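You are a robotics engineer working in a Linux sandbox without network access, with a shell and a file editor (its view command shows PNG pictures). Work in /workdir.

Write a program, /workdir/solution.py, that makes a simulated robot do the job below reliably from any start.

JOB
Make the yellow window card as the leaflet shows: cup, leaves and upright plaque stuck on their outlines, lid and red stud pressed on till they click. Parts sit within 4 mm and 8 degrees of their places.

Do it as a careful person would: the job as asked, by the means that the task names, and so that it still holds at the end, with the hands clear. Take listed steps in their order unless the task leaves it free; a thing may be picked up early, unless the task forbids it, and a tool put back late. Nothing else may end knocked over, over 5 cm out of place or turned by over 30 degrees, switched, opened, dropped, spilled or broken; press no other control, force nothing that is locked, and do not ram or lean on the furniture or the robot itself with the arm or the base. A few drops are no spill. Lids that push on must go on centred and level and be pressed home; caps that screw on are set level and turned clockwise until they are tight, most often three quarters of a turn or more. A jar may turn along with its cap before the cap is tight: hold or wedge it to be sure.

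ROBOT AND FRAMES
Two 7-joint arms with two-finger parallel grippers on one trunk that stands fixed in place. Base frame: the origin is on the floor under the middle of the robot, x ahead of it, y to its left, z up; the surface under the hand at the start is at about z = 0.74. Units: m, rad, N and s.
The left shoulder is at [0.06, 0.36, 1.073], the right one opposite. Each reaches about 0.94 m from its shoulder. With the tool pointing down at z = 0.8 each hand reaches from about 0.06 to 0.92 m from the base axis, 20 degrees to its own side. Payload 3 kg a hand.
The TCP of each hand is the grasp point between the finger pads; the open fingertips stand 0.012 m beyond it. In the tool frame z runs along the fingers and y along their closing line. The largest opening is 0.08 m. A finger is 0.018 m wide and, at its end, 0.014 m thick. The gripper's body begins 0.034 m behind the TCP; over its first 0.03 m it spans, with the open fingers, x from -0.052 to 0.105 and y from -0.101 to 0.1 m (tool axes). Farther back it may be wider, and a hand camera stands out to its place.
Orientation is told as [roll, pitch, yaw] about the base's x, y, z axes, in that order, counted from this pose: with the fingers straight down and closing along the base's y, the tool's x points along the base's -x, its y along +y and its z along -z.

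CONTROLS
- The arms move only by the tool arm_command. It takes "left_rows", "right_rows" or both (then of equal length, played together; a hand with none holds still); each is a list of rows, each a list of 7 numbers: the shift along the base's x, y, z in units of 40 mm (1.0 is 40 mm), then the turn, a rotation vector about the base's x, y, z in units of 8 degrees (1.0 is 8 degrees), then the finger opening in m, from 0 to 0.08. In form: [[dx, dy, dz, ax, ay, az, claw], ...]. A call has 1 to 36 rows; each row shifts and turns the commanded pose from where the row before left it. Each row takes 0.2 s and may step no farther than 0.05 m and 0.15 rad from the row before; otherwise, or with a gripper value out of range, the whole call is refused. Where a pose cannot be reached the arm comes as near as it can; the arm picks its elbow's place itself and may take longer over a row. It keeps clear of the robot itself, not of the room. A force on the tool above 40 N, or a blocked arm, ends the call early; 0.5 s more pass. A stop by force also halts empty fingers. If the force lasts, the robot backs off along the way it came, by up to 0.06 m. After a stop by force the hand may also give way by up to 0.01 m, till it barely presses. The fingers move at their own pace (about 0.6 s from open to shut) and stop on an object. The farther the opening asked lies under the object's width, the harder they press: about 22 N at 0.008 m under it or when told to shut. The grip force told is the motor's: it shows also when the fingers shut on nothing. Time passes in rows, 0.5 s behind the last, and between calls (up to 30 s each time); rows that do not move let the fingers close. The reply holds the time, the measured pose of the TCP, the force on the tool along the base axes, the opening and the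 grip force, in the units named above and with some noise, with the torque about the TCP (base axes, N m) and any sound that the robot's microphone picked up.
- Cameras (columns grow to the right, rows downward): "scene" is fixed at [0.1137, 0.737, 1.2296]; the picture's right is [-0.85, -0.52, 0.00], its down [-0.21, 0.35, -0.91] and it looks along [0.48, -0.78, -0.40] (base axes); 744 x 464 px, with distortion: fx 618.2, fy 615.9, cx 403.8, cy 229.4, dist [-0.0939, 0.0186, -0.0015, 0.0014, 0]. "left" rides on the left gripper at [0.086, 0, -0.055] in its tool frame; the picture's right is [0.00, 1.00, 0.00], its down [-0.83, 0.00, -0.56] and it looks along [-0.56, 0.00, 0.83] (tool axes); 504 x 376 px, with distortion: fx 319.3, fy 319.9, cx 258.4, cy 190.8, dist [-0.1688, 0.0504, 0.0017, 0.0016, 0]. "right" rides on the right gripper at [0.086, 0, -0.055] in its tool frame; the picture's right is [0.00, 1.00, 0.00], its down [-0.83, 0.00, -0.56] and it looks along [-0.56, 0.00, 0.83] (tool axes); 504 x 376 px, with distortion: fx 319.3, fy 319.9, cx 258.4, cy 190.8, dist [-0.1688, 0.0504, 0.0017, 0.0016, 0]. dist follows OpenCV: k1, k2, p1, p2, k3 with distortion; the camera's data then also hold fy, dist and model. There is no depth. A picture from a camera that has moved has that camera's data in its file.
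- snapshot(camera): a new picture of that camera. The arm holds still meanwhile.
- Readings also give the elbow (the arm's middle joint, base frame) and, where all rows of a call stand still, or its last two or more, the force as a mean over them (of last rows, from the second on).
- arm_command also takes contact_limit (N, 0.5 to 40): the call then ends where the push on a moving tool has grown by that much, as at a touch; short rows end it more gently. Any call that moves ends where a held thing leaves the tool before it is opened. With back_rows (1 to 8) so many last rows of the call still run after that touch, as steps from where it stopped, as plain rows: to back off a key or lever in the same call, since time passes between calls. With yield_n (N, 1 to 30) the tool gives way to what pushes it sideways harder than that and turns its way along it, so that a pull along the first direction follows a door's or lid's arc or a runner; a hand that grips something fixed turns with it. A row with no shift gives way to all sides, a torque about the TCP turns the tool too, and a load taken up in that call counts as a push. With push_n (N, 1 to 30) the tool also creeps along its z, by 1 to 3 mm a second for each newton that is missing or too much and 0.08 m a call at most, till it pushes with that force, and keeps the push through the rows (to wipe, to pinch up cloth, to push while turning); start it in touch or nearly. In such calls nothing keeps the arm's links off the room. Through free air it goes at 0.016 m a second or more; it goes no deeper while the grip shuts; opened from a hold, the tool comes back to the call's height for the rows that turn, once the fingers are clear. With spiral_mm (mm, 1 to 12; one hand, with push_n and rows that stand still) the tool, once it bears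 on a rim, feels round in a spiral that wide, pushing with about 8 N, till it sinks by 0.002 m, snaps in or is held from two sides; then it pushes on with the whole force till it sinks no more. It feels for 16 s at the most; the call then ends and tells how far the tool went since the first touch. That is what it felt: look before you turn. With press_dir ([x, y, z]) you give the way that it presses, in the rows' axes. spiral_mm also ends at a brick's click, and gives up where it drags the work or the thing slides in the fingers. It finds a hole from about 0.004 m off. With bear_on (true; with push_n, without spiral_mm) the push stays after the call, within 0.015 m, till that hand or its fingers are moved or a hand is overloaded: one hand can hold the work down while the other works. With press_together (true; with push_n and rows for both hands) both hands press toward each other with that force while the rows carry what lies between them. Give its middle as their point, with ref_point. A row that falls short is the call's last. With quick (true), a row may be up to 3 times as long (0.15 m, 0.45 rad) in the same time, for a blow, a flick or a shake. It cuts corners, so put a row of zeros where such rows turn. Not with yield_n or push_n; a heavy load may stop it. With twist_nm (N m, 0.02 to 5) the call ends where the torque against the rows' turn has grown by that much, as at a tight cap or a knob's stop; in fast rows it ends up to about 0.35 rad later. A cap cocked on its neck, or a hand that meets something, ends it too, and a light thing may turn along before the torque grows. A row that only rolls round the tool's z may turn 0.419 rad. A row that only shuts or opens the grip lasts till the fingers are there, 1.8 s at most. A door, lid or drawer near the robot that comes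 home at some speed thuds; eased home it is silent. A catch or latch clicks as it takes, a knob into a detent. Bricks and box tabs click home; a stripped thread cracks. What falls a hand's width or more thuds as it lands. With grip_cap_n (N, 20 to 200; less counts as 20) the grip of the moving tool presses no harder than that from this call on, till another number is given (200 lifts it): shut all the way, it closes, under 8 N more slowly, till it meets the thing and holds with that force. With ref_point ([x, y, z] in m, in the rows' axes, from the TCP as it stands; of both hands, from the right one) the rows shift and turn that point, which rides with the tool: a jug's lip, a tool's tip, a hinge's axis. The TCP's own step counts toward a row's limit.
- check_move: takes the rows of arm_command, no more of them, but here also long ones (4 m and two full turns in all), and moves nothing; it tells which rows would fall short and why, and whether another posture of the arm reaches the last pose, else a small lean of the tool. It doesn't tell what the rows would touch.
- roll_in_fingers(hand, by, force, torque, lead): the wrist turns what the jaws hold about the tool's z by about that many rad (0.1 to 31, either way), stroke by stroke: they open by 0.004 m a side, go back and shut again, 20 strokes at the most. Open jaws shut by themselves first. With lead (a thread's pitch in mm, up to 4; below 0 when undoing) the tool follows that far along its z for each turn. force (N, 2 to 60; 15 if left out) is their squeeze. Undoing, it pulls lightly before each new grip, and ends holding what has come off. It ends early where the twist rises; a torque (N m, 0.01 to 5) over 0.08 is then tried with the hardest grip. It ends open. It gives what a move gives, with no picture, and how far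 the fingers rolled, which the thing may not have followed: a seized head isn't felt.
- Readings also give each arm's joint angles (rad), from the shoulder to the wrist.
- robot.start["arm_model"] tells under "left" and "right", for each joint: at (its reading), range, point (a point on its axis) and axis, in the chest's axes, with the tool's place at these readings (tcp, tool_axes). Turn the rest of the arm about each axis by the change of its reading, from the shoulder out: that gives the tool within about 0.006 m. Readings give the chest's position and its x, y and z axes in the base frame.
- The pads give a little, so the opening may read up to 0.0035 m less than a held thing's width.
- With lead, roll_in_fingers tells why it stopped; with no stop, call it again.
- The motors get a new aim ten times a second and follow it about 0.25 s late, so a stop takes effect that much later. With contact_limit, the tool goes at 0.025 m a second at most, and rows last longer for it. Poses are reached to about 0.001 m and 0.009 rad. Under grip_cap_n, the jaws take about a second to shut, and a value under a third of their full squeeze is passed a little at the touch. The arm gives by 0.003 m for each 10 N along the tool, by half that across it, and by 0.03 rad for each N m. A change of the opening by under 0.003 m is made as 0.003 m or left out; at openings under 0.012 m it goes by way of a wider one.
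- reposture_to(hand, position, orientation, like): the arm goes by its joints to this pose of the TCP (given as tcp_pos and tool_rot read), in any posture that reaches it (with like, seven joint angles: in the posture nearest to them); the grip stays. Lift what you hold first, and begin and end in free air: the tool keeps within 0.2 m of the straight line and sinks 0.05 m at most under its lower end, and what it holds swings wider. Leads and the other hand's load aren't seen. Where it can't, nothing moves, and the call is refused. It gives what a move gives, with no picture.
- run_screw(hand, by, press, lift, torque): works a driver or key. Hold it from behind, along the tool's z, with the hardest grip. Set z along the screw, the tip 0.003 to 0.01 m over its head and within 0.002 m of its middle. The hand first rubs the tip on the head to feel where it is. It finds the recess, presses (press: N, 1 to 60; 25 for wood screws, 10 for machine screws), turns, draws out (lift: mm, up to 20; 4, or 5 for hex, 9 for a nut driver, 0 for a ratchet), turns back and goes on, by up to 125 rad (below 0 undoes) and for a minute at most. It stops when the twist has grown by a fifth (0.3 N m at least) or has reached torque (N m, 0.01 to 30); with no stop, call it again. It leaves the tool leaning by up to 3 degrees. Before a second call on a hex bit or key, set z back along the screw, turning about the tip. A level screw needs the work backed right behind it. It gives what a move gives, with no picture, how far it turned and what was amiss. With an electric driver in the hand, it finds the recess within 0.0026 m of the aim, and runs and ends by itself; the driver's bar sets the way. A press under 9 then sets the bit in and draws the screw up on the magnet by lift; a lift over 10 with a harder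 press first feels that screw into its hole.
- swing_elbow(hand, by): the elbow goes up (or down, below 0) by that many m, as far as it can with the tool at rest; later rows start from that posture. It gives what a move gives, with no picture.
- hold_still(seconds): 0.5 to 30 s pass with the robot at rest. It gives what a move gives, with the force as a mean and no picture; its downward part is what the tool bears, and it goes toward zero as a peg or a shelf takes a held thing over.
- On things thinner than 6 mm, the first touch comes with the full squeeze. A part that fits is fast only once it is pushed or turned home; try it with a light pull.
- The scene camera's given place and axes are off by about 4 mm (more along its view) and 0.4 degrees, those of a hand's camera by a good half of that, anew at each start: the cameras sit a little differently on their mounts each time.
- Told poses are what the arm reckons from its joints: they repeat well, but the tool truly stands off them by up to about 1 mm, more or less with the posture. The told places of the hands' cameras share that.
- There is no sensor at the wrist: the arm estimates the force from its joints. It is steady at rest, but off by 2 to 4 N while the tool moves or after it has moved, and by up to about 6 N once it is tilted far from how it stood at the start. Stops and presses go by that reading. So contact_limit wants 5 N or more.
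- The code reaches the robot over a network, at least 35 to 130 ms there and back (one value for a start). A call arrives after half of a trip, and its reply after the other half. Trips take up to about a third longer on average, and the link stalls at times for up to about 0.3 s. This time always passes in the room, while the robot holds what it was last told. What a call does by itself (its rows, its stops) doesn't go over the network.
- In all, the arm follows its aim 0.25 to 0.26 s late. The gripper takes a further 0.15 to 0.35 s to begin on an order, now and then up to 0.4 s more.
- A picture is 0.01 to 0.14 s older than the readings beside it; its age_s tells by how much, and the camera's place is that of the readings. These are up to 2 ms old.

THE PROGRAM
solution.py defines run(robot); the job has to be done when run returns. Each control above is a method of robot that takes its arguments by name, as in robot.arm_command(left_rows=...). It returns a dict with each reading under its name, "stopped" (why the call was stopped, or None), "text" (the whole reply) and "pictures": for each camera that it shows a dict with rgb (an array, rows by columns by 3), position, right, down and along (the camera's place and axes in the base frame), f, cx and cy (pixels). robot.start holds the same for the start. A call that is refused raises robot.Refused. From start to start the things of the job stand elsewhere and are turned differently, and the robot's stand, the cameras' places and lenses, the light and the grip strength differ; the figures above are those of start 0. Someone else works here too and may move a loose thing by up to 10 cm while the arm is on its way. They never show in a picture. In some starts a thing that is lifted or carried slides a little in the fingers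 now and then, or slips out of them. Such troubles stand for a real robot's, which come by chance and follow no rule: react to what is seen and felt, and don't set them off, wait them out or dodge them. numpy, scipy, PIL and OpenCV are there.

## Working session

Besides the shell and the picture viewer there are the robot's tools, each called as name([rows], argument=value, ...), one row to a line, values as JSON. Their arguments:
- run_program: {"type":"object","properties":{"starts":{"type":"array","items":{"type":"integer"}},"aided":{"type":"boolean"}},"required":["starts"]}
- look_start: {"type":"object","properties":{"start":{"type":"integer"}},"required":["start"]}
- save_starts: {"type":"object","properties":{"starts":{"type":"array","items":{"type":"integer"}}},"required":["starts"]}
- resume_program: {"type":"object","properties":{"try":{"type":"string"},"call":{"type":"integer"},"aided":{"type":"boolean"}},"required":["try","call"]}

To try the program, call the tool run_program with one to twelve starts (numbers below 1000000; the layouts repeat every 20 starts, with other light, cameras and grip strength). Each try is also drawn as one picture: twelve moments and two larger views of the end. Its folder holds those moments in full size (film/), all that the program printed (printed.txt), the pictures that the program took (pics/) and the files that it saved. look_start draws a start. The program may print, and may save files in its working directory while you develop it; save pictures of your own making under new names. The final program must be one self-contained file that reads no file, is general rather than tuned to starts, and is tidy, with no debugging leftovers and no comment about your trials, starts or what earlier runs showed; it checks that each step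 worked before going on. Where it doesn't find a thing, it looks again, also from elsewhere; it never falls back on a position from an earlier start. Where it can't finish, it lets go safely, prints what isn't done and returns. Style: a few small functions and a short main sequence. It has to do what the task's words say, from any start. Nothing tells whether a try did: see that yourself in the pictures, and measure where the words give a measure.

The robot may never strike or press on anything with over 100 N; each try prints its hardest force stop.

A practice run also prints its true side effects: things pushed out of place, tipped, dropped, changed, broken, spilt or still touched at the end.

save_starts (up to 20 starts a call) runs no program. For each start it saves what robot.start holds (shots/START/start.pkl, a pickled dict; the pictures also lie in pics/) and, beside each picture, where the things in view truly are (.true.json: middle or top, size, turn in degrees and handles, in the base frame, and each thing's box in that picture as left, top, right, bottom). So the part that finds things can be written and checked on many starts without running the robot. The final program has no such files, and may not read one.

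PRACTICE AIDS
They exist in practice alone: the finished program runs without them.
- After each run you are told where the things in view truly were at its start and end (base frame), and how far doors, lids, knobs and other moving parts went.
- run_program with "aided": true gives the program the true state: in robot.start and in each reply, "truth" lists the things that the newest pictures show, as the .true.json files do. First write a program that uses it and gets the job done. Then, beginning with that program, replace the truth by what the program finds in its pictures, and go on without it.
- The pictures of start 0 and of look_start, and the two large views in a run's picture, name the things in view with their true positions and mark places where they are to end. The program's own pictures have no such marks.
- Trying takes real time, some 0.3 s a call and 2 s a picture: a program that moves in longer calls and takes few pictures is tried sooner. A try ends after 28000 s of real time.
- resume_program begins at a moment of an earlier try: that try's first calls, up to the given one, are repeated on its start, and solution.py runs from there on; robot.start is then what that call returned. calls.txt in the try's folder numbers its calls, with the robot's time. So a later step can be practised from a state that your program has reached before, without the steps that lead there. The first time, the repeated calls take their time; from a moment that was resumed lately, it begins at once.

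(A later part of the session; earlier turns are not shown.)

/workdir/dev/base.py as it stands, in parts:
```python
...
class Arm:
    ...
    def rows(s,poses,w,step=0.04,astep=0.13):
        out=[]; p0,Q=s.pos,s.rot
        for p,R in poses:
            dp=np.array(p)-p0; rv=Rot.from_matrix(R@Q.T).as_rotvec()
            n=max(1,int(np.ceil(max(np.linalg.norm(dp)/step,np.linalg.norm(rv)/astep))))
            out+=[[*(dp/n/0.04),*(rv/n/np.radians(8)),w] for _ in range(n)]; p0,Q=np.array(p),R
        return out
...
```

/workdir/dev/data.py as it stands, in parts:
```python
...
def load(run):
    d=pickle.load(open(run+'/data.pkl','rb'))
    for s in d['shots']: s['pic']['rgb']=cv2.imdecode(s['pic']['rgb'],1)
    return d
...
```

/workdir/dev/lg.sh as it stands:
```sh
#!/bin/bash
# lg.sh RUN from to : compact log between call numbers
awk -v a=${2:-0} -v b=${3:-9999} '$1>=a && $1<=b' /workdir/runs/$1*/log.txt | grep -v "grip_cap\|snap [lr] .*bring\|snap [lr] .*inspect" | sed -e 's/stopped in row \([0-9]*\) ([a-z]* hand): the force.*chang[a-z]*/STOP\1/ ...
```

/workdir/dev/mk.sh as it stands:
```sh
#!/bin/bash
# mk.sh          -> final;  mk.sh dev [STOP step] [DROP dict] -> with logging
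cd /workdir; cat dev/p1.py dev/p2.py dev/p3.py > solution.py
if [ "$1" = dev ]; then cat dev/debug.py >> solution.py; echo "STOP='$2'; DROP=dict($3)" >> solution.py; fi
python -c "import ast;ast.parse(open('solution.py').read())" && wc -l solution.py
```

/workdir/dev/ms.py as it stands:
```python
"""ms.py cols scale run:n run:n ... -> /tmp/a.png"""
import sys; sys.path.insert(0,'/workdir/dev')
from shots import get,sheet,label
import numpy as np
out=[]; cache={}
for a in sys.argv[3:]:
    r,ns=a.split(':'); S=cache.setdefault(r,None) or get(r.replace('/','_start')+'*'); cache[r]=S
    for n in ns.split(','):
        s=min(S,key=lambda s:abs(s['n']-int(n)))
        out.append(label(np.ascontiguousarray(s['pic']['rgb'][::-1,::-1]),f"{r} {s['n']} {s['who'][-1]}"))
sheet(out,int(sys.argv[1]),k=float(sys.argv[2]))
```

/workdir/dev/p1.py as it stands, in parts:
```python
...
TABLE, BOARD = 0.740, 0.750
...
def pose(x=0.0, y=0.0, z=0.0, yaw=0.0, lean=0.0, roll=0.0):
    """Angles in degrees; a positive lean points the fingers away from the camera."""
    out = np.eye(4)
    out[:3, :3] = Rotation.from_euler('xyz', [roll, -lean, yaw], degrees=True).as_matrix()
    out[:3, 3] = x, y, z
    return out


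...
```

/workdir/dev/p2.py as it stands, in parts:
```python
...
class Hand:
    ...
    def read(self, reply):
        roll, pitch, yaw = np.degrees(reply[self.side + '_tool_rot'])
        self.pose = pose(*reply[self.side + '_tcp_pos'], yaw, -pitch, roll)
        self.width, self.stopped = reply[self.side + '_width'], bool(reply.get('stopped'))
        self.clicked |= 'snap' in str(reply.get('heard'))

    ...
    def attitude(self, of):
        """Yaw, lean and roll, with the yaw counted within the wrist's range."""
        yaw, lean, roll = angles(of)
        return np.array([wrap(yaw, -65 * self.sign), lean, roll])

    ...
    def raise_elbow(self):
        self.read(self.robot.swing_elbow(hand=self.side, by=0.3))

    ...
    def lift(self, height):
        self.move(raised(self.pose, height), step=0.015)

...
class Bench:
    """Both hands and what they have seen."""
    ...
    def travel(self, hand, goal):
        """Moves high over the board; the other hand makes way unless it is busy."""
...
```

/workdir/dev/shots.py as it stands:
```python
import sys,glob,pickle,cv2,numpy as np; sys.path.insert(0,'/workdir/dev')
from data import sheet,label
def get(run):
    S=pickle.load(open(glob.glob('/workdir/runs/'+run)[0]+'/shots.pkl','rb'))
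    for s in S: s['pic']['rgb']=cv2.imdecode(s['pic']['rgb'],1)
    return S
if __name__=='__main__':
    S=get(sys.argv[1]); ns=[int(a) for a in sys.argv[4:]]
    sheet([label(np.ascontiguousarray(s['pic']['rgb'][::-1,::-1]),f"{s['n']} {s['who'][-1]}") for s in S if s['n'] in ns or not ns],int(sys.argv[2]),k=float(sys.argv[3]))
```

```bash
cd /workdir; cat dev/debug.py; cat dev/res.sh; ls runs | tail -14
```

```text
# ======== dev only ========
import pickle, sys, traceback, os
np.set_printoptions(precision=1,suppress=True,linewidth=200)
LOG=open('log.txt','w'); SHOTS=[]; G={'truth':[], 'n':0}
def log(*a): print(*a,file=LOG,flush=True)
def fmt(p): return f'{np.round(p[:3,3]*1000,1).tolist()}{np.round(angles(p),1).tolist()}'.replace(', ',' ')
def tkind(x):
    n=x['name']
    if 'leaflet' in n or 'cover' in n: return n.split()[-1]
    return {'yellow window card':'card','shaker cup':'cup','gold shaker bead':'bead','stick-on leaf':'leaf','stick-on plaque':'plaque','shaker lid':'lid','red press stud':'stud'}.get(n,n)
def true(kind,p):
    c=[x for x in G['truth'] if tkind(x)==kind.split()[-1]]
    if not c: return 'T?'
    x=min(c,key=lambda x:np.linalg.norm(np.array(x['centre'])-p[:3,3]))
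    e=(carry(p,np.array([0,0,x['size'][2]/2]))-x['centre'])*1000
    return f"Terr{np.round(e,1).tolist()} yaw{x['yaw']} tilt{x['tilt']}".replace(', ',' ')
class Spy:
    def __init__(s,r): s.r=r; s.start=r.start; s.Refused=r.Refused
    def __getattr__(s,n):
        def f(**k):
            d=getattr(s.r,n)(**k); G['n']+=1
            if n=='snapshot':
                G['truth']=d.get('truth') or []; h=G['bench'].left if k['camera']=='left' else G['bench'].right
                p=dict(d['pictures'][k['camera']]); p['rgb']=cv2.imencode('.png',p['rgb'])[1]
                who=[fr.name for fr in traceback.extract_stack() if fr.name not in('f','w','look','<lambda>','run','<module>','<listcomp>')][-2:]
                SHOTS.append(dict(n=G['n'],who=who,side=h.side,pic=p,truth=G['truth'],pose=h.pose,kind=h.kind,held=h.held,mount=h.mount,card=G['bench'].card,board=G['bench'].board,card_kind=G['bench'].card_kind))
                log(G['n'],'  snap',h.side[0],'/'.join(who))
            elif n=='swing_elbow': log(G['n'],'repost',k['hand'],d[k['hand']+'_joint angles'],d[k['hand']+'_elbow'],d['stopped'])
            elif n=='arm_command':
                G['truth']=d.get('truth') or G['truth']
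                side='left' if 'left_rows' in k else 'right'; o={a:b for a,b in k.items() if 'rows' not in a and a!='press_dir'}
                if d['stopped'] and 'force on the tool changed' not in d['stopped']: log(G['n'],'STOPTEXT',d['stopped'],d[side+'_tcp_pos'],d[side+'_joint angles'],d[side+'_elbow'])
                G['reply']=d
                if o or d['stopped'] or d.get('heard'):
                    log(G['n'],'   ',side[0],o,'z',d[side+'_tcp_pos'][2],'w',d[side+'_width'],'F',d[side+'_wrist_force'],(d['stopped'] or '')[:60],d.get('heard') or '')
            if 'right_elbow' in d: G['ey']=min(G.get('ey',0),d['right_elbow'][1])
            return d
        return f
def spy(cls,name,after):
    g=getattr(cls,name) if cls else globals()[name]
    def w(*a,**k):
        r=g(*a,**k); m=after(r,*a,**k)
        if m: log(G['n'],name,m)
        return r
    setattr(cls,name,w) if cls else globals().__setitem__(name,w)
_fit=fit
def fit(*a,**k):
    r=_fit(*a,**k); G['share']=round(float(r[1]),2); G['last']=(G.get('last',[])+[G['share']])[-3:]; return r
spy(Bench,'__init__',lambda r,b,robot:G.__setitem__('bench',b))
spy(Bench,'survey',lambda r,b,*a:str({k:len(v) for k,v in b.things.items()})+(' card '+fmt(b.card) if b.card is not None else ''))
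spy(Bench,'track_card',lambda r,b,v:f"{r} {G['share']} {fmt(b.card)} {true('card',b.card)}")
spy(Bench,'find_card',lambda r,b,h:f"{fmt(b.card)} {true('card',b.card)}")
spy(Bench,'check_hold',lambda r,b,h,v:f"{r} {h.kind} {G['last']} {fmt(h.held)} {true(h.kind,h.pose@h.held) if r else ''}")
spy(Bench,'inspect',lambda r,b,h,k,p:k+f" {G['share']} "+' '.join(fmt(t)+true(k,b.card@p@t) for t in r))
spy(Bench,'grasp',lambda r,b,h,k,t,g,v:f"{r} {h.side} {k} {fmt(t)} grip {angles(g.pose)} {'SPARE' if g.spare else ''}")
spy(None,'pinpoint',lambda r,v,k,t:'None' if r is None else fmt(r)+true(k,r))
spy(None,'is_shut',lambda r,b:str(r))
spy(Bench,'set_aside',lambda r,b,h,s:fmt(s))
spy(Bench,'travel',lambda r,b,h,g:np.linalg.norm((h.pose-g)[:3,3])>.002 and f"off {(h.pose-g)[:3,3]*1000} at {fmt(g)}")
_travel=Bench.travel; RNG=np.random.default_rng(); G['drops']={}
def travel(b,h,g):
    caller=[fr.name for fr in traceback.extract_stack()][-2]
    key=(G.get('step'),h.kind)
    if caller=='bring' and h.kind in DROP and G['drops'].get(key,0)<DROP[h.kind] and (gap(g,h.pose)>.02):
        G['drops'][key]=G['drops'].get(key,0)+1
        f=RNG.choice([0.02,RNG.uniform(),RNG.uniform(0,.5),RNG.uniform(.7,1),1]) if STOP!='lid' else 1-RNG.uniform(0,.02)/gap(g,h.pose); k=h.kind
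        at=pose(*(h.pose[:3,3]*(1-f)+g[:3,3]*f),*(h.attitude(h.pose)*(1-f)+h.attitude(g)*f)); at[2,3]=max(at[2,3],BOARD+CARRY+.015)
        _travel(b,h,at); p=h.pose@h.held; h.set_fingers(min(h.width+.008,.08)); h.set_fingers(0); h.send(np.zeros((3,6)))
        h.look(); c=[x for x in G['truth'] if tkind(x)==k]
        x=min(c,key=lambda x:np.linalg.norm(np.array(x['centre'][:2])-p[:2,3])) if c else None
        log(G['n'],'DROP',k,round(f,2),fmt(p),x and (x['centre'],x['yaw'],'tilt',x['tilt']))
    try: return _travel(b,h,g)
    except Unfinished:
        d=G['reply']; log(G['n'],'MISSED',fmt(g),'at',fmt(h.pose),'strain',h.strain(g),d[h.side+'_joint angles'],d['text'][:500].replace('\n',' ')); raise
Bench.travel=travel
_run=run
def run(robot):
    for n in list(STEPS):
        def w(b,n=n,f=STEPS[n]):
            log(G['n'],'=== step',n); G['step']=n
            if n==STOP: raise Unfinished('dev stop')
            f(b)
        STEPS[n]=w
    try: _run(Spy(robot))
    except Exception: traceback.print_exc(file=LOG); print(traceback.format_exc()[-400:])
    finally:
        log('END',[(tkind(x),x['centre'],x.get('yaw'),x.get('tilt')) for x in G['truth']])
        pickle.dump(SHOTS,open('shots.pkl','wb')); LOG.close()
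def TL(k): return [(x['centre'],x['yaw'],x['tilt']) for x in G['truth'] if tkind(x)==k]
spy(Bench,'turn',lambda r,b,k,t,on_edge:f"{k} {fmt(t)} edge {on_edge} -> {TL(k)}")
spy(Bench,'hand_over',lambda r,b,h,w:f"{r.side} {r.kind} {r.width} min elbow y {G.pop('ey')}")
def _lb(r,b,h): h.lift(.06); h.look(); return str(TL('bead'))
spy(None,'level_beads',_lb)
def flip_test(b):
    b.survey()
    for k in ('leaf','plaque'):
        t=b.things[k][0]; b.forget(t,[k]); b.turn(k,t@pose(yaw=90*(k=='leaf')),on_edge=False)
        b.turn_up(k,b.survey())
        if k=='leaf': continue
        t=min(b.things[k],key=lambda t:t[2,3])@pose(yaw=90*(k=='leaf')); b.forget(t,[k])
        h,g=b.handiest(t,[gripping(BY_ENDS[k],y,24) for y in (0,180)]); h.opening=g.opening; b.travel(h,raised(t@g.pose,CLOSE))
        if h.take(k,t,g):
            h.held=pose(0,0,-.025,lean=52); b.set_aside(h,b.free_spot(t)); log(G['n'],'STOOD',TL(k))
        for _ in range(2): b.turn_up(k,b.survey())
    raise Unfinished('dev stop')
_run2=run
def run(robot):
    if STOP=='flip': STEPS['cup']=flip_test
    _run2(robot)
def creep_test(b):
    b.survey(); h=b.right
    for t,off in zip(b.things['leaf'],(3,12)):
        g=gripping(BY_ENDS['leaf'],0,0); t=t@pose(yaw=90); t=min(t,t@pose(yaw=180),key=lambda t:abs(angles(t)[0]-10))
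        h.opening=g.opening; b.travel(h,raised(t@g.pose,CLOSE)); h.take('leaf',t@pose(yaw=off),g); W=[h.width]
        for i in range(8): h.send(np.zeros((10,6))); W.append(h.width)
        for i in range(4): h.move(h.pose@pose(.05*(-1)**(i+1))); W.append(h.width)
        h.look(); print(off,W,TL('leaf')); h.kind='leaf'; b.set_aside(h,b.free_spot(t))
    raise Unfinished('dev stop')
_run3=run
def run(robot):
    if STOP=='creep': STEPS['cup']=creep_test
    _run3(robot)
_run4=run
def run(robot):
    if STOP.startswith('from:'):
        global mounting_error
        mounting_error=lambda side,_: np.array(STATE['mount'][side]); robot.start['pictures']={'left':'left','right':'right'}
        for n in list(STEPS)[:list(STEPS).index(STOP[5:])]: del STEPS[n]
        first=STEPS[STOP[5:]]
        def begin(b):
            b.board,b.card,b.card_kind=np.array(STATE['board']),np.array(STATE['card']),STATE['card_kind']
            b.rails=[(k,np.array(t)) for k,t in STATE['rails']]
            for h in b.hands: h.opening=h.width if h.width>.003 else 0
            if STOP[5:]=='lid': b.find_card(b.left); level_beads(b,b.left)
            b.survey(); first(b)
        STEPS[STOP[5:]]=begin
    _run4(robot)
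#!/bin/bash
# res.sh 053_start337 CALL 'second leaf' [drops] : build a solution.py for resume_program (CALL must be an arm_command, hands empty)
cd /workdir; dev/mk.sh dev "from:$3" "$4"
python - "$1" "$2" >> solution.py <<'P'
import sys; sys.path.insert(0,'/workdir/dev')
from shots import get
exec(open('/workdir/dev/p1.py').read())
S=get(sys.argv[1]); s=[s for s in S if s['n']<=int(sys.argv[2])][-1]
seen={(x['name'][9:],tuple(x['centre'])) for a in S[:4] for x in a['truth'] if 'stick-on' in x['name']}
print('STATE=',dict(mount={a['side']:a['mount'].tolist() for a in S},board=s['board'].tolist(),card=s['card'].tolist(),card_kind=s['card_kind'],
  rails=[(k,pose(*c[:2],.753,90*(k=='leaf')).tolist()) for k,c in seen]))
P
059_start337
060_start343
061_start343
062_start337
063_start344
063_start345
063_start346
063_start347
063_start348
063_start349
063_start350
063_start351
063_start352
063_start355
```

```bash
cd /workdir; for s in 344 345 347 352; do echo "##### $s"; grep -n "=== step\|DROP\|level_beads\|MISSED\|inspect bead\|inspect lid\|snap$\|STOPTEXT" runs/063_start$s/log.txt | cut -d: -f2- | cut -c1-330 | head -40; done
```

```text
##### 344
0 === step cup
27 DROP cup 0.02 [793.3 252.3 788.1][0.1 -0.2 0.1] ([0.792, 0.252, 0.758], -56.0, 'tilt', 0)
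73 === step beads
86 DROP bead 1.0 [667.0 -89.5 804.9][1.8 -0.4 0.4] ([0.666, -0.09, 0.759], -18.0, 'tilt', 0)
90 inspect bead 0.7 [-8.0 1.0 0.0][0.0 -0.0 0.0]Terr[1.7 0.4 1.0] yaw-18.0 tilt0
96 level_beads [([0.665, -0.093, 0.759], -19.0, 0), ([0.531, -0.086, 0.754], -65.0, 0), ([0.524, 0.014, 0.754], 69.0, 0)]
98 inspect bead 0.65 [-8.0 1.0 0.0][0.0 -0.0 0.0]Terr[1.4 0.1 0.9] yaw-19.0 tilt0
121 inspect bead 0.72 [-8.0 1.0 0.0][0.0 -0.0 0.0]Terr[0.1 -0.5 0.0] yaw-19.0 tilt0 [9.0 -1.0 0.0][0.0 -0.0 0.0]Terr[1.5 -0.8 0.1] yaw70.0 tilt0
142 inspect bead 0.5 [-8.0 -2.0 0.0][0.0 -0.0 0.0]Terr[0.4 -0.6 0.0] yaw-19.0 tilt0 [8.0 -3.0 0.0][0.0 -0.0 0.0]Terr[3.2 2.5 0.1] yaw70.0 tilt0 [-2.0 -14.0 0.0][0.0 -0.0 0.0]Terr[1.5 1.4 -2.9] yaw-124.0 tilt90
142 === step lid
157 DROP lid 0.79 [670.6 -1.8 825.5][0.6 -0.1 -0.2] ([0.67, -0.002, 0.758], 122.0, 'tilt', 4)
190 inspect lid 1.0 [-1.5 0.4 0.0][158.7 2.3 2.2]Terr[0.3 -1.3 -1.5] yaw123.0 tilt3
216 inspect lid 1.0 [-1.5 0.4 0.0][158.8 2.3 2.3]Terr[-0.2 -1.0 -1.3] yaw123.0 tilt3
242 inspect lid 1.0 [-1.4 0.5 0.0][159.2 1.9 2.3]Terr[0.4 -0.3 -1.3] yaw125.0 tilt3
268 inspect lid 1.0 [-1.0 0.8 0.1][-0.0 -0.1 -0.1]Terr[0.3 -0.5 -1.3] yaw125.0 tilt3
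294 inspect lid 1.0 [-0.6 0.6 0.1][-0.0 -0.1 -0.1]Terr[0.1 -0.8 -1.2] yaw125.0 tilt3
##### 345
0 === step cup
27 DROP cup 0.68 [681.6 84.4 790.3][1.8 -0.1 -0.2] ([0.682, 0.085, 0.759], 96.0, 'tilt', 0)
59 === step beads
72 DROP bead 0.12 [619.5 210.4 788.8][0.2 -0.1 0.0] ([0.622, 0.21, 0.754], -7.0, 'tilt', 0)
76 inspect bead 0.66 
78 inspect bead 0.66 
87 STOPTEXT stopped in row 5 (left hand): the held thing left the tool; the commanded pose is now the measured one [0.701, 0.2231, 0.8103] [0.178, 0.684, 0.035, 1.784, -0.023, 0.675, 0.244] [0.3189, 0.3111, 1.2659]
92 inspect bead 0.66 
94 inspect bead 0.66 
115 inspect bead 0.78 [-11.0 -2.0 0.0][0.0 -0.0 0.0]Terr[-0.7 -1.3 0.5] yaw32.0 tilt0
136 inspect bead 0.72 [-12.0 -2.0 0.0][0.0 -0.0 0.0]Terr[-0.8 0.4 0.4] yaw32.0 tilt0 [8.0 -7.0 0.0][0.0 -0.0 0.0]Terr[0.7 0.7 0.6] yaw-4.0 tilt0
145 STOPTEXT stopped in row 5 (left hand): the held thing left the tool; the commanded pose is now the measured one [0.7123, 0.1777, 0.8117] [0.258, 0.738, 0.014, 1.677, -0.007, 0.733, 0.297] [0.324, 0.289, 1.2508]
150 inspect bead 0.6 [-12.0 -2.0 0.0][0.0 -0.0 0.0]Terr[-0.7 0.3 0.4] yaw32.0 tilt0 [8.0 -7.0 0.0][0.0 -0.0 0.0]Terr[-0.3 0.6 0.6] yaw-4.0 tilt0
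152 inspect bead 0.6 [-12.0 -2.0 0.0][0.0 -0.0 0.0]Terr[-0.7 0.3 0.4] yaw32.0 tilt0 [8.0 -7.0 0.0][0.0 -0.0 0.0]Terr[-0.3 0.6 0.7] yaw-4.0 tilt0
188 inspect bead 0.0 [-1.0 4.0 0.0][0.0 -0.0 0.0]Terr[-2.2 0.5 -0.1] yaw17.0 tilt0 [9.0 -6.0 0.0][0.0 -0.0 0.0]Terr[-0.3 0.0 -0.1] yaw-11.0 tilt0 [12.0 11.0 0.0][0.0 -0.0 0.0]Terr[-0.7 -1.2 -3.1] yaw19.0 tilt90
188 === step lid
201 DROP lid 1.0 [741.4 -26.3 835.6][-22.3 0.2 -0.4] ([0.743, -0.026, 0.767], -113.0, 'tilt', 2)
248 inspect lid 1.0 [-0.3 0.9 0.2][-0.0 -0.0 0.2]Terr[0.8 -0.3 0.1] yaw-115.0 tilt3
252     r {'push_n': 25} z 0.7829 w 0.0 F [-9.5, -4.1, 25.8]  snap
255 inspect lid 1.0 [-0.3 0.3 0.2][-0.0 0.0 0.1]Terr[0.5 -0.3 0.0] yaw-115.0 tilt3
262 inspect lid 1.0 [-0.4 0.3 0.2][-0.0 0.0 0.1]Terr[0.2 -0.2 0.1] yaw-115.0 tilt3
262 === step fold
297 inspect lid 0.12 
311 DROP lid 0.72 [717.7 -24.5 797.5][-1.3 0.8 0.1] ([0.714, -0.025, 0.766], -95.0, 'tilt', 21)
315 inspect lid 0.1 
336 inspect lid 0.95 [-0.0 -0.2 0.2][-0.0 -0.1 0.1]Terr[0.1 -0.1 0.2] yaw-97.0 tilt3
343 inspect lid 1.0 [-0.2 0.2 0.2][-0.0 -0.1 0.1]Terr[-0.1 0.1 0.3] yaw-97.0 tilt3
361 inspect lid 0.15 
382 inspect lid 1.0 [-0.3 0.9 -0.1][111.7 3.7 -1.0]Terr[1.6 -0.5 -0.4] yaw-79.0 tilt2
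389 inspect lid 1.0 [-0.4 1.0 -0.0][111.7 3.4 -0.7]Terr[1.0 -0.5 -0.3] yaw-79.0 tilt2
407 inspect lid 0.15 
428 inspect lid 0.8 [-0.3 0.7 0.0][0.0 0.2 -0.0]Terr[0.8 -0.7 -0.3] yaw-59.0 tilt3
435 inspect lid 1.0 [-0.2 0.7 0.0][-0.0 0.2 -0.0]Terr[0.8 -0.6 -0.2] yaw-58.0 tilt3
453 inspect lid 0.15 
474 inspect lid 0.8 [-0.3 0.7 0.1][-0.0 0.1 0.1]Terr[0.5 -0.1 -0.1] yaw-39.0 tilt3
481 inspect lid 1.0 [-0.3 0.7 0.1][-0.0 0.1 0.1]Terr[0.7 0.0 -0.1] yaw-38.0 tilt3
499 inspect lid 0.15 
520 inspect lid 0.93 [-0.1 0.3 0.2][-0.0 -0.0 0.2]Terr[0.4 0.2 -0.0] yaw-17.0 tilt2
527 inspect lid 1.0 [-0.1 0.4 0.2][-0.0 -0.0 0.2]Terr[0.6 -0.8 0.0] yaw-16.0 tilt2
545 inspect lid 0.15 
##### 347
0 === step cup
27 DROP cup 1.0 [549.2 155.1 792.3][-0.7 -0.2 -0.1] ([0.551, 0.155, 0.76], 44.0, 'tilt', 1)
38 === step beads
51 DROP bead 0.15 [653.5 290.8 788.8][33.9 0.0 0.1] ([0.649, 0.295, 0.754], 39.0, 'tilt', 0)
55 inspect bead 0.75 
57 inspect bead 0.78 
78 inspect bead 0.6 [-12.0 1.0 0.0][0.0 -0.0 0.0]Terr[-0.4 -0.8 0.3] yaw78.0 tilt1
99 inspect bead 0.65 [-12.0 1.0 0.0][0.0 -0.0 0.0]Terr[-0.3 -1.1 0.1] yaw78.0 tilt1 [5.0 -9.0 0.0][0.0 -0.0 0.0]Terr[0.4 -0.8 0.5] yaw130.0 tilt1
120 inspect bead 1.0 [-12.0 1.0 0.0][0.0 -0.0 0.0]Terr[-0.6 -0.4 0.5] yaw78.0 tilt1 [5.0 -9.0 0.0][0.0 -0.0 0.0]Terr[0.1 -1.1 0.9] yaw130.0 tilt1 [6.0 10.0 0.0][0.0 -0.0 0.0]Terr[-0.0 -0.0 0.7] yaw-85.0 tilt1
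120 === step lid
133 DROP lid 1.0 [548.1 153.2 837.4][-1.4 -1.5 0.4] ([0.55, 0.155, 0.767], 119.0, 'tilt', 1)
168 inspect lid 0.9 [-0.5 -0.0 0.2][-0.0 -0.1 -0.0]Terr[-0.4 -0.1 0.2] yaw118.0 tilt1
172     l {'push_n': 25} z 0.7822 w 0.0 F [-3.9, 0.6, 24.2]  snap
175 inspect lid 1.0 [-0.2 0.3 -0.1][0.0 0.1 -0.1]Terr[-1.2 -0.9 1.1] yaw118.0 tilt1
182 inspect lid 1.0 [-0.2 0.3 -0.2][0.0 0.1 -0.1]Terr[-1.0 -0.4 0.9] yaw118.0 tilt1
182 === step fold
218 inspect lid 1.0 [-0.3 0.3 -0.1][0.0 0.1 -0.1]Terr[-1.0 -0.8 0.6] yaw-160.0 tilt0
225 inspect lid 1.0 [-0.3 0.3 -0.0][0.0 0.1 -0.1]Terr[-0.3 -0.8 1.0] yaw-160.0 tilt0
230 STOPTEXT stopped in row 9 (right hand): the arm was blocked; the commanded pose is now the measured one [0.4158, -0.2427, 0.9259] [1.094, -0.428, -0.909, 2.829, -0.539, 0.555, 0.072] [0.0789, -0.465, 1.382]
238 STOPTEXT stopped in row 3 (right hand): the arm was blocked (forearm on something outside); the commanded pose is now the measured one [0.4725, -0.0713, 0.7776] [2.595, -0.852, -2.232, 2.33, -1.056, 0.391, -0.417] [0.326, -0.4449, 1.2429]
239 STOPTEXT stopped in row 8 (right hand): the arm was blocked (forearm on something outside); the commanded pose is now the measured one [0.5186, -0.0037, 0.7801] [0.29, 0.616, 0.375, 2.178, 0.478, 0.183, -1.452] [0.2869, 0.2609, 1.2859]
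240 STOPTEXT stopped in row 1 (right hand): the arm was blocked (forearm on something outside); the commanded pose is now the measured one [0.473, -0.0729, 0.7774] [2.597, -0.845, -2.241, 2.334, -1.026, 0.374, -0.405] [0.325, -0.445, 1.2441]
241 STOPTEXT stopped in row 2 (right hand): the arm was blocked (hand on something outside); the commanded pose is now the measured one [0.4711, -0.071, 0.783] [2.588, -0.836, -2.224, 2.342, -1.018, 0.382, -0.405] [0.323, -0.445, 1.2482]
254 STOPTEXT stopped in row 3 (right hand): the force on the tool passed its limit at 42 N (the readings are from after the stop); the commanded pose is now the measured one [0.5718, -0.0454, 0.807] [2.7, -0.993, -2.103, 1.955, -1.096, 0.873, 1.1] [0.3502, -0.419, 1.21]
257 inspect lid 0.05 
291 DROP lid 0.86 [588.4 -60.2 800.0][3.7 -0.1 0.1] ([0.588, -0.059, 0.769], -133.0, 'tilt', 5)
295 inspect lid 0.05 
297 STOPTEXT stopped in row 8 (right hand): the arm was blocked; the commanded pose is now the measured one [0.488, -0.1912, 0.9194] [1.922, -0.37, -1.583, 2.498, -0.599, 0.721, 0.749] [0.1771, -0.4399, 1.367]
298 STOPTEXT stopped in row 2 (right hand): the arm was blocked (forearm on something outside); the commanded pose is now the measured one [0.4874, -0.1906, 0.9217] [1.908, -0.37, -1.564, 2.498, -0.597, 0.73, 0.747] [0.1752, -0.4402, 1.3678]
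299 STOPTEXT stopped in row 2 (right hand): the arm was blocked; the commanded pose is now the measured one [0.4839, -0.1905, 0.9234] [1.869, -0.319, -1.518, 2.513, -0.534, 0.71, 0.698] [0.1669, -0.4268, 1.3741]
301 STOPTEXT stopped in row 2 (right hand): the arm was blocked (forearm on something outside); the commanded pose is now the measured one [0.4823, -0.1909, 0.9438] [1.745, -0.358, -1.382, 2.505, -0.543, 0.777, 0.707] [0.156, -0.44, 1.3751]
302 STOPTEXT stopped in row 2 (right hand): the arm was blocked (forearm on something outside); the commanded pose is now the measured one [0.4805, -0.1873, 0.9492] [1.696, -0.321, -1.316, 2.505, -0.492, 0.78, 0.672] [0.1492, -0.4289, 1.3791]
302 MISSED [380.0 -350.0 1000.0][0.0 -0.0 0.0] at [480.5 -187.3 949.2][4.8 0.7 -1.5] strain 0.0 [1.696, -0.321, -1.316, 2.505, -0.492, 0.78, 0.672] t: 430.1 left_tcp_pos: [0.3802, 0.3501, 0.9998] left_tool_rot: [-0.002, -0.003, 0.0] left_wrist_force: [-0.1, -1.3, 0.3] left_wrist_torque: [0.21, -0.09, -0.02] left_width: 0.0 left_
302 MISSED [700.0 210.0 1040.0][0.0 -10.0 0.0] at [380.5 349.6 999.9][0.0 0.2 -0.1] strain 0.0 [-0.112, -0.648, 0.154, 2.868, 0.119, 0.916, -0.061] t: 430.1 left_tcp_pos: [0.3802, 0.3501, 0.9998] left_tool_rot: [-0.002, -0.003, 0.0] left_wrist_force: [-0.1, -1.3, 0.3] left_wrist_torque: [0.21, -0.09, -0.02] left_width: 0.0 left_
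303 STOPTEXT stopped in row 3 (right hand): the arm was blocked (forearm on something outside); the commanded pose is now the measured one [0.4803, -0.1866, 0.9652] [1.641, -0.36, -1.248, 2.489, -0.508, 0.834, 0.686] [0.144, -0.4411, 1.3778]
##### 352
0 === step cup
25 DROP cup 0.39 [648.3 -6.1 790.0][0.1 -0.0 0.0] ([0.648, -0.004, 0.759], -78.0, 'tilt', 0)
68 === step beads
87 DROP bead 1.0 [700.2 -127.5 805.3][-29.8 0.3 -0.3] ([0.699, -0.128, 0.759], -154.0, 'tilt', 0)
91 inspect bead 1.0 [-7.0 -1.0 0.0][0.0 -0.0 0.0]Terr[-0.5 1.4 0.3] yaw-154.0 tilt0
94 MISSED [723.9 -147.5 795.3][-29.8 -0.0 0.0] at [710.9 -136.5 823.4][-29.6 3.7 0.0] strain 49.78405390102455 [0.623, 1.365, 0.103, 0.503, -0.117, 1.213, 0.162] t: 138.3 left_tcp_pos: [0.7109, -0.1365, 0.8234] left_tool_rot: [0.0, -0.064, -0.517] left_wrist_force: [1.5, -0.2, -1.4] left_wrist_torque: [0.25, 0.23, -0.05] left_wi
```

```bash
cd /workdir; dev/lg.sh 063_start347 182 257 260; echo; dev/lg.sh 063_start345 150 190 200
```

```text
182 track_card True 0.83 [544.1 185.7 752.1][-171.7 0.8 -0.7] Terr[-0.8 -0.3 1.1] yaw-172.0 tilt1
182 inspect lid 1.0 [-0.2 0.3 -0.2][0 0.1 -0.1]Terr[-1.0 -0.4 0.9] yaw118.0 tilt1
182 === step fold
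183 repost left [0.524, 0.321, -0.122, 2.286, 0.087, 0.56, 0.298] [0.2188, 0.2799, 1.3471] None
186   snap r ready_stud/pick
188   snap r pick/grasp
190     r c8 z 0.7566 w 0.0318 F [0.5, 0.6, 0.7]  
192 grasp True right stud [711.5 -256.7 740.0][0 0 0] grip [ 0. 15.  0.] 
195     r c6 z 0.7666 w 0.0157 F [0.2, 0.2, -0.3] STOP8 
201   snap r ready_stud/set_aside
201 set_aside [470.0 -185.0 750.0][0 0 0]
202 repost right [1.012, 0.192, -0.59, 2.71, -0.152, 0.038, 0.595] [0.1671, -0.2758, 1.37] None
205   snap l shut_card/carry_card
205 track_card True 0.86 [544.0 185.7 752.1][-171.7 0.9 -0.7] Terr[-0.9 -0.4 1.1] yaw-172.0 tilt1
207     l c8 z 0.7755 w 0.0718 F [-0.1, -1.2, 2.1]  
212     l c6 z 0.7743 w 0.055 F [-1.4, -1.0, 3.0] STOP10 
218 track_card True 0.82 [579.8 -25.6 750.5][-89.5 0.5 -0.1] Terr[-1.2 -0.5 0.5] yaw-89.0
218 inspect lid 1.0 [-0.3 0.3 -0.1][0 0.1 -0.1]Terr[-1.0 -0.8 0.6] yaw-160.0
221     l c6 z 0.7817 w 0 F [-1.2, 0, 2.6] STOP10 
222     l {'push_n': 10} z 0.7813 w 0 F [-1.4, 0, 10.5]  
225 track_card True 0.83 [580.5 -25.6 750.8][-89.5 0.8 0] Terr[-0.5 -0.6 0.8] yaw-89.0
225 inspect lid 1.0 [-0.3 0.3 0][0 0.1 -0.1]Terr[-0.3 -0.8 1.0] yaw-160.0
227   snap l fold_cover/find_card
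227 find_card [580.0 -25.8 750.1][-89.5 0.3 0.1] Terr[-1.0 -0.7 0.1] yaw-89.0
229     l c6 z 0.7674 w 0 F [-2.3, -0.4, 2.2]  
230 STOPTEXT stopped in row 9 (right hand): the arm was blocked; the commanded pose is now the measured one [0.4158, -0.2427, 0.9259] [1.094, -0.428, -0.909, 2.829, -0.539, 0.555, 0.072] [0.0789, -0.465, 1.382]
230     r {} z 0.9259 w 0.08 F [1.0, -0.1, 0.1] stopped in row 9 (right hand): the arm was blocked; the comm 
233     r c5 z 0.7672 w 0.08 F [1.1, 0.3, 0.4] STOP11 
234     r {'push_n': 15, 'bear_on': True} z 0.7655 w 0.0795 F [-0.7, -0.3, 14.4]  
238 STOPTEXT stopped in row 3 (right hand): the arm was blocked (forearm on something outside); the commanded pose is now the measured one [0.4725, 0713, 0.7776] [2.595, -0.852, -2.232, 2.33, -1.056, 0.391, -0.417] [0.326, -0.4449, 1.2429]
238     r {} z 0.7776 w 0.08 F [1.6, 1.3, -0.2] stopped in row 3 (right hand): the arm was blocked (forearm  
239 STOPTEXT stopped in row 8 (right hand): the arm was blocked (forearm on something outside); the commanded pose is now the measured one [0.5186, 0037, 0.7801] [0.29, 0.616, 0.375, 2.178, 0.478, 0.183, -1.452] [0.2869, 0.2609, 1.2859]
239     l {} z 0.7801 w 0 F [-1.4, 0.4, 4.3] stopped in row 8 (right hand): the arm was blocked (forearm  
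240 STOPTEXT stopped in row 1 (right hand): the arm was blocked (forearm on something outside); the commanded pose is now the measured one [0.473, 0729, 0.7774] [2.597, -0.845, -2.241, 2.334, -1.026, 0.374, -0.405] [0.325, -0.445, 1.2441]
240     r {} z 0.7774 w 0.08 F [1.3, 0.2, 0.4] stopped in row 1 (right hand): the arm was blocked (forearm  
241 STOPTEXT stopped in row 2 (right hand): the arm was blocked (hand on something outside); the commanded pose is now the measured one [0.4711, 071, 0.783] [2.588, -0.836, -2.224, 2.342, -1.018, 0.382, -0.405] [0.323, -0.445, 1.2482]
241     r {} z 0.783 w 0.08 F [1.1, 1.5, 0.4] stopped in row 2 (right hand): the arm was blocked (hand on  
243   snap r shut_card/is_shut
243 track_card False 0.05 [580.0 -25.8 750.1][-89.5 0.3 0.1] Terr[-10.0 -4.7 0.1] yaw-71.0
243 is_shut False
245 repost left [0.279, 0.312, 0.37, 2.236, 0.443, 0.422, -1.335] [0.2149, 0.2839, 1.35] None
248   snap r shut_card/find_card
248 find_card [596.3 -34.2 750.4][114.4 0 -0.1] Terr[-6.7 11.8 0.4] yaw-66.0
252   snap r shut_card/carry_card
252 track_card True 0.36 [598.7 -40.4 750.3][114.3 0 -0.1] Terr[-3.3 6.6 0.3] yaw-66.0
254 STOPTEXT stopped in row 3 (right hand): the force on the tool passed its limit at 42 N (the readings are from after the stop); the commanded pose is now the measured one [0.5718, 0454, 0.807] [2.7, -0.993, -2.103, 1.955, -1.096, 0.873, 1.1] [0.3502, -0.419
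254     r c8 z 0.807 w 0.072 F [1.4, -0.6, -1.1] stopped in row 3 (right hand): the force on the tool passed  
257 track_card True 0.33 [597.7 -37.3 750.2][113.9 0 0] Terr[-5.3 9.7 0.2] yaw-66.0
257 inspect lid 0.05 

150 track_card True 0.62 [712.7 65.9 750.9][-106.8 0.7 -0.3] Terr[-1.3 -0.1 0.9] yaw-107.0
150 inspect bead 0.6 [-12.0 -2.0 0][0 0 0]Terr[-0.7 0.3 0.4] yaw32.0 [8.0 -7.0 0][0 0 0]Terr[-0.3 0.6 0.6] yaw-4.0
152 track_card True 0.62 [712.7 65.9 750.9][-106.8 0.7 -0.3] Terr[-1.3 0 0.9] yaw-107.0
152 inspect bead 0.6 [-12.0 -2.0 0][0 0 0]Terr[-0.7 0.3 0.4] yaw32.0 [8.0 -7.0 0][0 0 0]Terr[-0.3 0.6 0.7] yaw-4.0
154   snap l locate/survey
156   snap l locate/survey
157 repost left [0.208, 0.216, 0.049, 1.826, 0.105, 1.574, 0.232] [0.2039, 0.3251, 1.3641] None
160   snap r locate/survey
162   snap r locate/survey
162 survey {'cup': 1, 'lid': 1, 'bead': 3, 'stud': 1, 'leaf': 2, 'plaque': 1} card [712.3 66.2 750.5][-106.6 0.2 0]
163 repost right [0.117, 0.22, 0.143, 1.824, 0.093, 1.574, 0.237] [0.206, -0.3308, 1.364] None
166   snap l fill_cup/pick
168   snap l pick/grasp
170     l c8 z 0.7683 w 0.0324 F [-0.5, -0.5, -0.5]  
172 grasp True left bead [720.3 274.4 740.0][0 0 0] grip [ 10. -15.   0.] 
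174 check_hold True bead [0.47, 0.47, 0.23] [5.2 0.1 -17.3][0 15.1 0] Terr[1.3 1.9 -3.5] yaw-14.0 tilt83
174 track_card True 0.69 [713.3 65.1 750.8][-106.8 0.2 -0.1] Terr[-0.7 -0.9 0.8] yaw-107.0
176 check_hold True bead [0.5, 0.6, 0.62] [5.1 0.3 -17.2][0 15.2 0] Terr[0.4 1.6 -3.8] yaw-13.0 tilt83
176 track_card True 0.43 [713.2 65.2 750.7][-106.7 0.1 -0.1] Terr[-0.8 -0.8 0.7] yaw-107.0
178     l c6 z 0.7797 w 0 F [0.9, 0.3, -0.4] STOP11 
185 track_card False 0.04 [713.2 65.2 750.7][-106.7 0.1 -0.1] Terr[-2.8 80.2 0.7] yaw-112.0
187 find_card [714.7 -14.6 750.1][-112.4 0.1 0] Terr[-1.3 0.4 0.1] yaw-112.0
188 inspect bead 0 [-1.0 4.0 0][0 0 0]Terr[-2.2 0.5 -0.1] yaw17.0 [9.0 -6.0 0][0 0 0]Terr[-0.3 0 -0.1] yaw-11.0 [12.0 11.0 0][0 0 0]Terr[-0.7 -1.2 -3.1] yaw19.0 tilt90
188 === step lid
190   snap l close_cup/pick
```

```bash
cd /workdir; grep -h "repost" runs/063_*/log.txt | grep right | awk '{print $4,$5,$6,$7,$8,$9,$10,$11,$12,$13}' | sort -t'[' -k2 -n | awk 'NR%6==0' | head -30; grep -l "blocked" runs/0[3-6]*/log.txt; python - <<'P'
import pickle
s=pickle.load(open('/workdir/shots/0/start.pkl','rb'))
for j in s['arm_model']['right']['joints'] if 'joints' in s['arm_model']['right'] else s['arm_model']['right']: print(j)
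P
```

```text
[0.04, 0.22, 0.227, 1.827, 0.08, 1.571, 0.255] [0.2069, -0.336, 1.3641]
[0.096, -0.119, 0.077, 2.386, 0.01, 0.876, 0.162] [0.1028, -0.35, 1.3969]
[0.134, 0.218, 0.126, 1.824, 0.093, 1.576, 0.237] [0.2062, -0.3298, 1.364]
[0.162, 0.22, 0.096, 1.82, 0.099, 1.583, 0.239] [0.2061, -0.3282, 1.363]
[0.22, 0.218, 0.03, 1.822, 0.112, 1.581, 0.225] [0.205, -0.325, 1.364]
[0.251, 0.824, 0.175, 1.417, -0.168, 0.927, 0.415] [0.335, -0.275, 1.228]
[0.281, 0.775, 0.056, 1.497, -0.063, 0.876, 0.361] [0.328, -0.2781, 1.2409]
[0.351, 0.976, 0.15, 1.18, 0.047, 1.396, 0.38] [0.3441, -0.243, 1.1819]
[0.393, 0.916, -0.188, 1.262, 0.291, 1.676, 0.148] [0.3429, -0.2591, 1.2011]
[0.471, 0.506, 0.059, 1.972, -0.066, 0.663, 1.513] [0.259, -0.253, 1.3091]
[0.585, 0.559, -0.021, 1.885, 0.007, 0.7, -0.401] [0.2589, -0.2309, 1.2969]
[0.688, 0.511, -0.161, 1.974, 0.113, 0.674, 1.429] [0.243, -0.2272, 1.309]
[0.845, 0.429, -0.279, 2.032, 0.157, 0.71, 0.45] [0.212, -0.2229, 1.3271]
[1.012, 0.192, -0.59, 2.71, -0.152, 0.038, 0.595] [0.1671, -0.2758, 1.37]
runs/046_start308/log.txt
runs/046_start309/log.txt
runs/047_start309/log.txt
runs/048_start307/log.txt
runs/051_start301/log.txt
runs/053_start343/log.txt
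runs/059_start337/log.txt
runs/063_start347/log.txt
at
range
point
axis
slides
tcp
tool_axes
```

```bash
cd /workdir; cat dev/p1.py dev/p2.py dev/p3.py > solution.py; cat >> solution.py <<'P'

def run(robot):
    b=Bench(robot); h=b.right; b.board=np.array([[.42,.76],[-.4,.4]])
    L=[]
    def send(rows,**o):
        for i in range(0,len(rows),3):
            d=robot.arm_command(right_rows=[[*map(float,r),.08] for r in rows[i:i+3]],**o); h.read(d)
            L.append((d['right_elbow'][1],d['right_joint angles']))
            if h.stopped: print('STOP',d['stopped'][:70]); return True
        return False
    h.send=send
    like=robot.start['right_joint angles']
    def rep(t):
        print(t,'min ey',min(l[0] for l in L) if L else None,L[-1][1] if L else None); L.clear()
    b.travel(b.left,b.left.home)
    pin=pose(.58,-.025,BOARD+.1,yaw=-90)@pose(0.042, -0.054, 0.0013, 180, 17, 3) @ pose(0.009, 0.054, 0.012)
    for mode in 'cart','rep':
      for w in pose(.47,-.185,.86,0,15),pose(.47,-.0,.86,150,0),pose(.5,-.33,.86,-80,0),pin:
        b.travel(h,w); rep(mode+' to '+str(np.round(h.attitude(w))))
        if mode=='cart': b.travel(h,h.home); rep('   home'); h.raise_elbow()
        else:
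            h.lift(.06)
            d=robot.reposture_to(hand='right',position=list(h.home[:3,3]),orientation=[0,0,0],like=like); h.read(d)
            print('   home',d['right_joint angles'],d['right_elbow'],d['stopped'],d['t'])
P
```

```text
(no output)
```

run_program(starts=[347])

```text
start 347: the program ran to its end; ended at 113 s after 96 calls; force stops 0; side effects: none; picture: runs/064_start347/film.png
truly, at the start (base frame, m): yellow window card middle [0.546, 0.185, 0.755], turned -171.0 degrees; shaker cup middle [0.495, 0.318, 0.758], turned 45.0 degrees; gold shaker bead middle [0.419, 0.092, 0.754], turned -84.0 degrees; gold shaker bead middle [0.539, 0.442, 0.754], turned 131.0 degrees; gold shaker bead middle [0.671, 0.315, 0.754], turned 45.0 degrees; stick-on leaf middle [0.63, -0.135, 0.761], turned -90.0 degrees; stick-on leaf middle [0.63, -0.205, 0.761], turned -90.0 degrees; stick-on plaque middle [0.55, -0.17, 0.761], turned -90.0 degrees; shaker lid middle [0.64, 0.411, 0.755], turned 122.0 degrees; red press stud middle [0.713, -0.256, 0.745], turned -75.0 degrees; pink project board middle [0.54, 0.065, 0.749], turned -90.0 degrees; yellow window card cover middle [0.642, 0.209, 0.762], turned to 11.0 degrees (shut 180.0, open 0.0); window card leaflet middle [0.875, -0.014, 0.873], turned -94.0 degrees
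truly, at the end (base frame, m): yellow window card middle [0.546, 0.185, 0.755], turned -171.0 degrees; shaker cup middle [0.495, 0.318, 0.758], turned 45.0 degrees; gold shaker bead middle [0.419, 0.092, 0.754], turned -84.0 degrees; gold shaker bead middle [0.539, 0.442, 0.754], turned 131.0 degrees; gold shaker bead middle [0.671, 0.315, 0.754], turned 45.0 degrees; stick-on leaf middle [0.63, -0.135, 0.761], turned -90.0 degrees; stick-on leaf middle [0.63, -0.205, 0.761], turned -90.0 degrees; stick-on plaque middle [0.55, -0.17, 0.761], turned -90.0 degrees; shaker lid middle [0.64, 0.411, 0.755], turned 122.0 degrees; red press stud middle [0.713, -0.256, 0.745], turned -75.0 degrees; yellow window card cover middle [0.642, 0.209, 0.762], turned to 11.0 degrees (shut 180.0, open 0.0); pink project board middle [0.54, 0.065, 0.749], turned -90.0 degrees
truly, parts that move: yellow window card cover turns from 180 (shut) to 0 (open) degrees: 11 at the start, 11 to 11 on the way, 11 at the end
cart to [ 0. 15.  0.] min ey -0.3339 [0.272, 0.103, 0.045, 2.683, -0.681, 0.14, 0.981]
   home min ey -0.3969 [0.187, -0.646, -0.166, 2.864, -0.122, 0.922, 0.126]
cart to [150.  -0.   0.] min ey -0.4 [0.763, 0.332, -0.04, 2.238, 0.023, 0.572, -1.904]
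   home min ey -0.4068 [0.204, -0.651, -0.183, 2.866, -0.145, 0.922, 0.141]
cart to [-80.  -0.   0.] min ey -0.3921 [0.087, 0.099, -0.017, 2.599, 0.014, 0.44, 1.454]
   home min ey -0.3999 [0.201, -0.648, -0.182, 2.866, -0.138, 0.918, 0.14]
cart to [90. 17.  3.] min ey -0.403 [0.824, 0.222, -0.211, 2.405, 0.719, 0.492, -1.597]
   home min ey -0.4091 [0.218, -0.651, -0.208, 2.864, -0.152, 0.925, 0.148]
rep to [ 0. 15.  0.] min ey -0.391 [0.284, 0.103, 0.037, 2.681, -0.677, 0.141, 0.979]
   home [0.01, -0.642, 0.024, 2.868, 0.017, 0.915, 0.017] [-0.063, -0.3588, 1.375] None 74.1
rep to [150.  -0.   0.] min ey -0.372 [0.51, 0.337, 0.204, 2.238, -0.129, 0.576, -1.799]
   home [0.0, -0.641, 0.033, 2.868, 0.023, 0.915, 0.016] [-0.0631, -0.3568, 1.3758] None 89.5
rep to [-80.  -0.   0.] min ey -0.361 [-0.19, 0.101, 0.248, 2.601, -0.065, 0.44, 1.504]
   home [0.014, -0.639, 0.019, 2.866, 0.012, 0.916, 0.019] [-0.0621, -0.3601, 1.376] None 101.2
rep to [90. 17.  3.] min ey -0.3721 [0.569, 0.216, 0.037, 2.412, 0.635, 0.471, -1.536]
   home [0.007, -0.641, 0.024, 2.868, 0.024, 0.913, 0.012] [-0.063, -0.359, 1.3757] None 113.1
```

```bash
cd /workdir
sed -n 136,146p runs/063_start344/calls.txt | cut -c1-150; dev/lg.sh 063_start344 122 143 200; python dev/ms.py 2 1 063/344:121,142
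```

```text
136 195.2 s arm_command
137 196.2 s arm_command
138 197.6 s arm_command
139 199.0 s arm_command
140 200.3 s arm_command
141 201.5 s arm_command
142 201.5 s snapshot
143 203.1 s swing_elbow
144 206.6 s arm_command
145 210.6 s arm_command
146 210.6 s snapshot
123   snap r fill_cup/pick
125   snap r pick/grasp
127     r c8 z 0.7661 w 0.0323 F [0.1, -0.6, 3.2]  
129 grasp True right bead [530.5 -86.7 750.0][0 0 0] grip [ 0. -0.  0.] 
131 check_hold True bead [0.4, 0.55, 0.2] [-0.1 -0.2 -16.3][0 0.5 0.1] Terr[-1.1 -0.9 -0.3] yaw-65.0
131 track_card True 0.85 [646.4 -67.0 750.2][-158.8 0.4 0.1] Terr[-0.6 0 0.2] yaw-159.0
133 check_hold True bead [0.42, 0.6, 0.23] [0 -0.4 -16.4][0 0.6 0] Terr[-1.2 -0.7 -0.6] yaw-65.0 tilt1
133 track_card True 0.71 [646.2 -67.3 750.4][-158.8 0.1 0] Terr[-0.8 -0.3 0.4] yaw-159.0
135     r c6 z 0.7792 w 0.0144 F [0.7, 2.0, 0.5] STOP9 
142 track_card True 0.91 [646.5 -67.1 750.3][-158.8 0.3 0.1] Terr[-0.5 -0.1 0.3] yaw-159.0
142 inspect bead 0.5 [-8.0 -2.0 0][0 0 0]Terr[0.4 -0.6 0] yaw-19.0 [8.0 -3.0 0][0 0 0]Terr[3.2 2.5 0.1] yaw70.0 [-2.0 -14.0 0][0 0 0]Terr[1.5 1.4 -2.9] yaw-124.0 tilt90
142 === step lid
143 repost right [0.361, 0.616, 0.08, 1.78, 063, 0.761, 0.456] [0.2912, -0.266, 1.2838] None
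```

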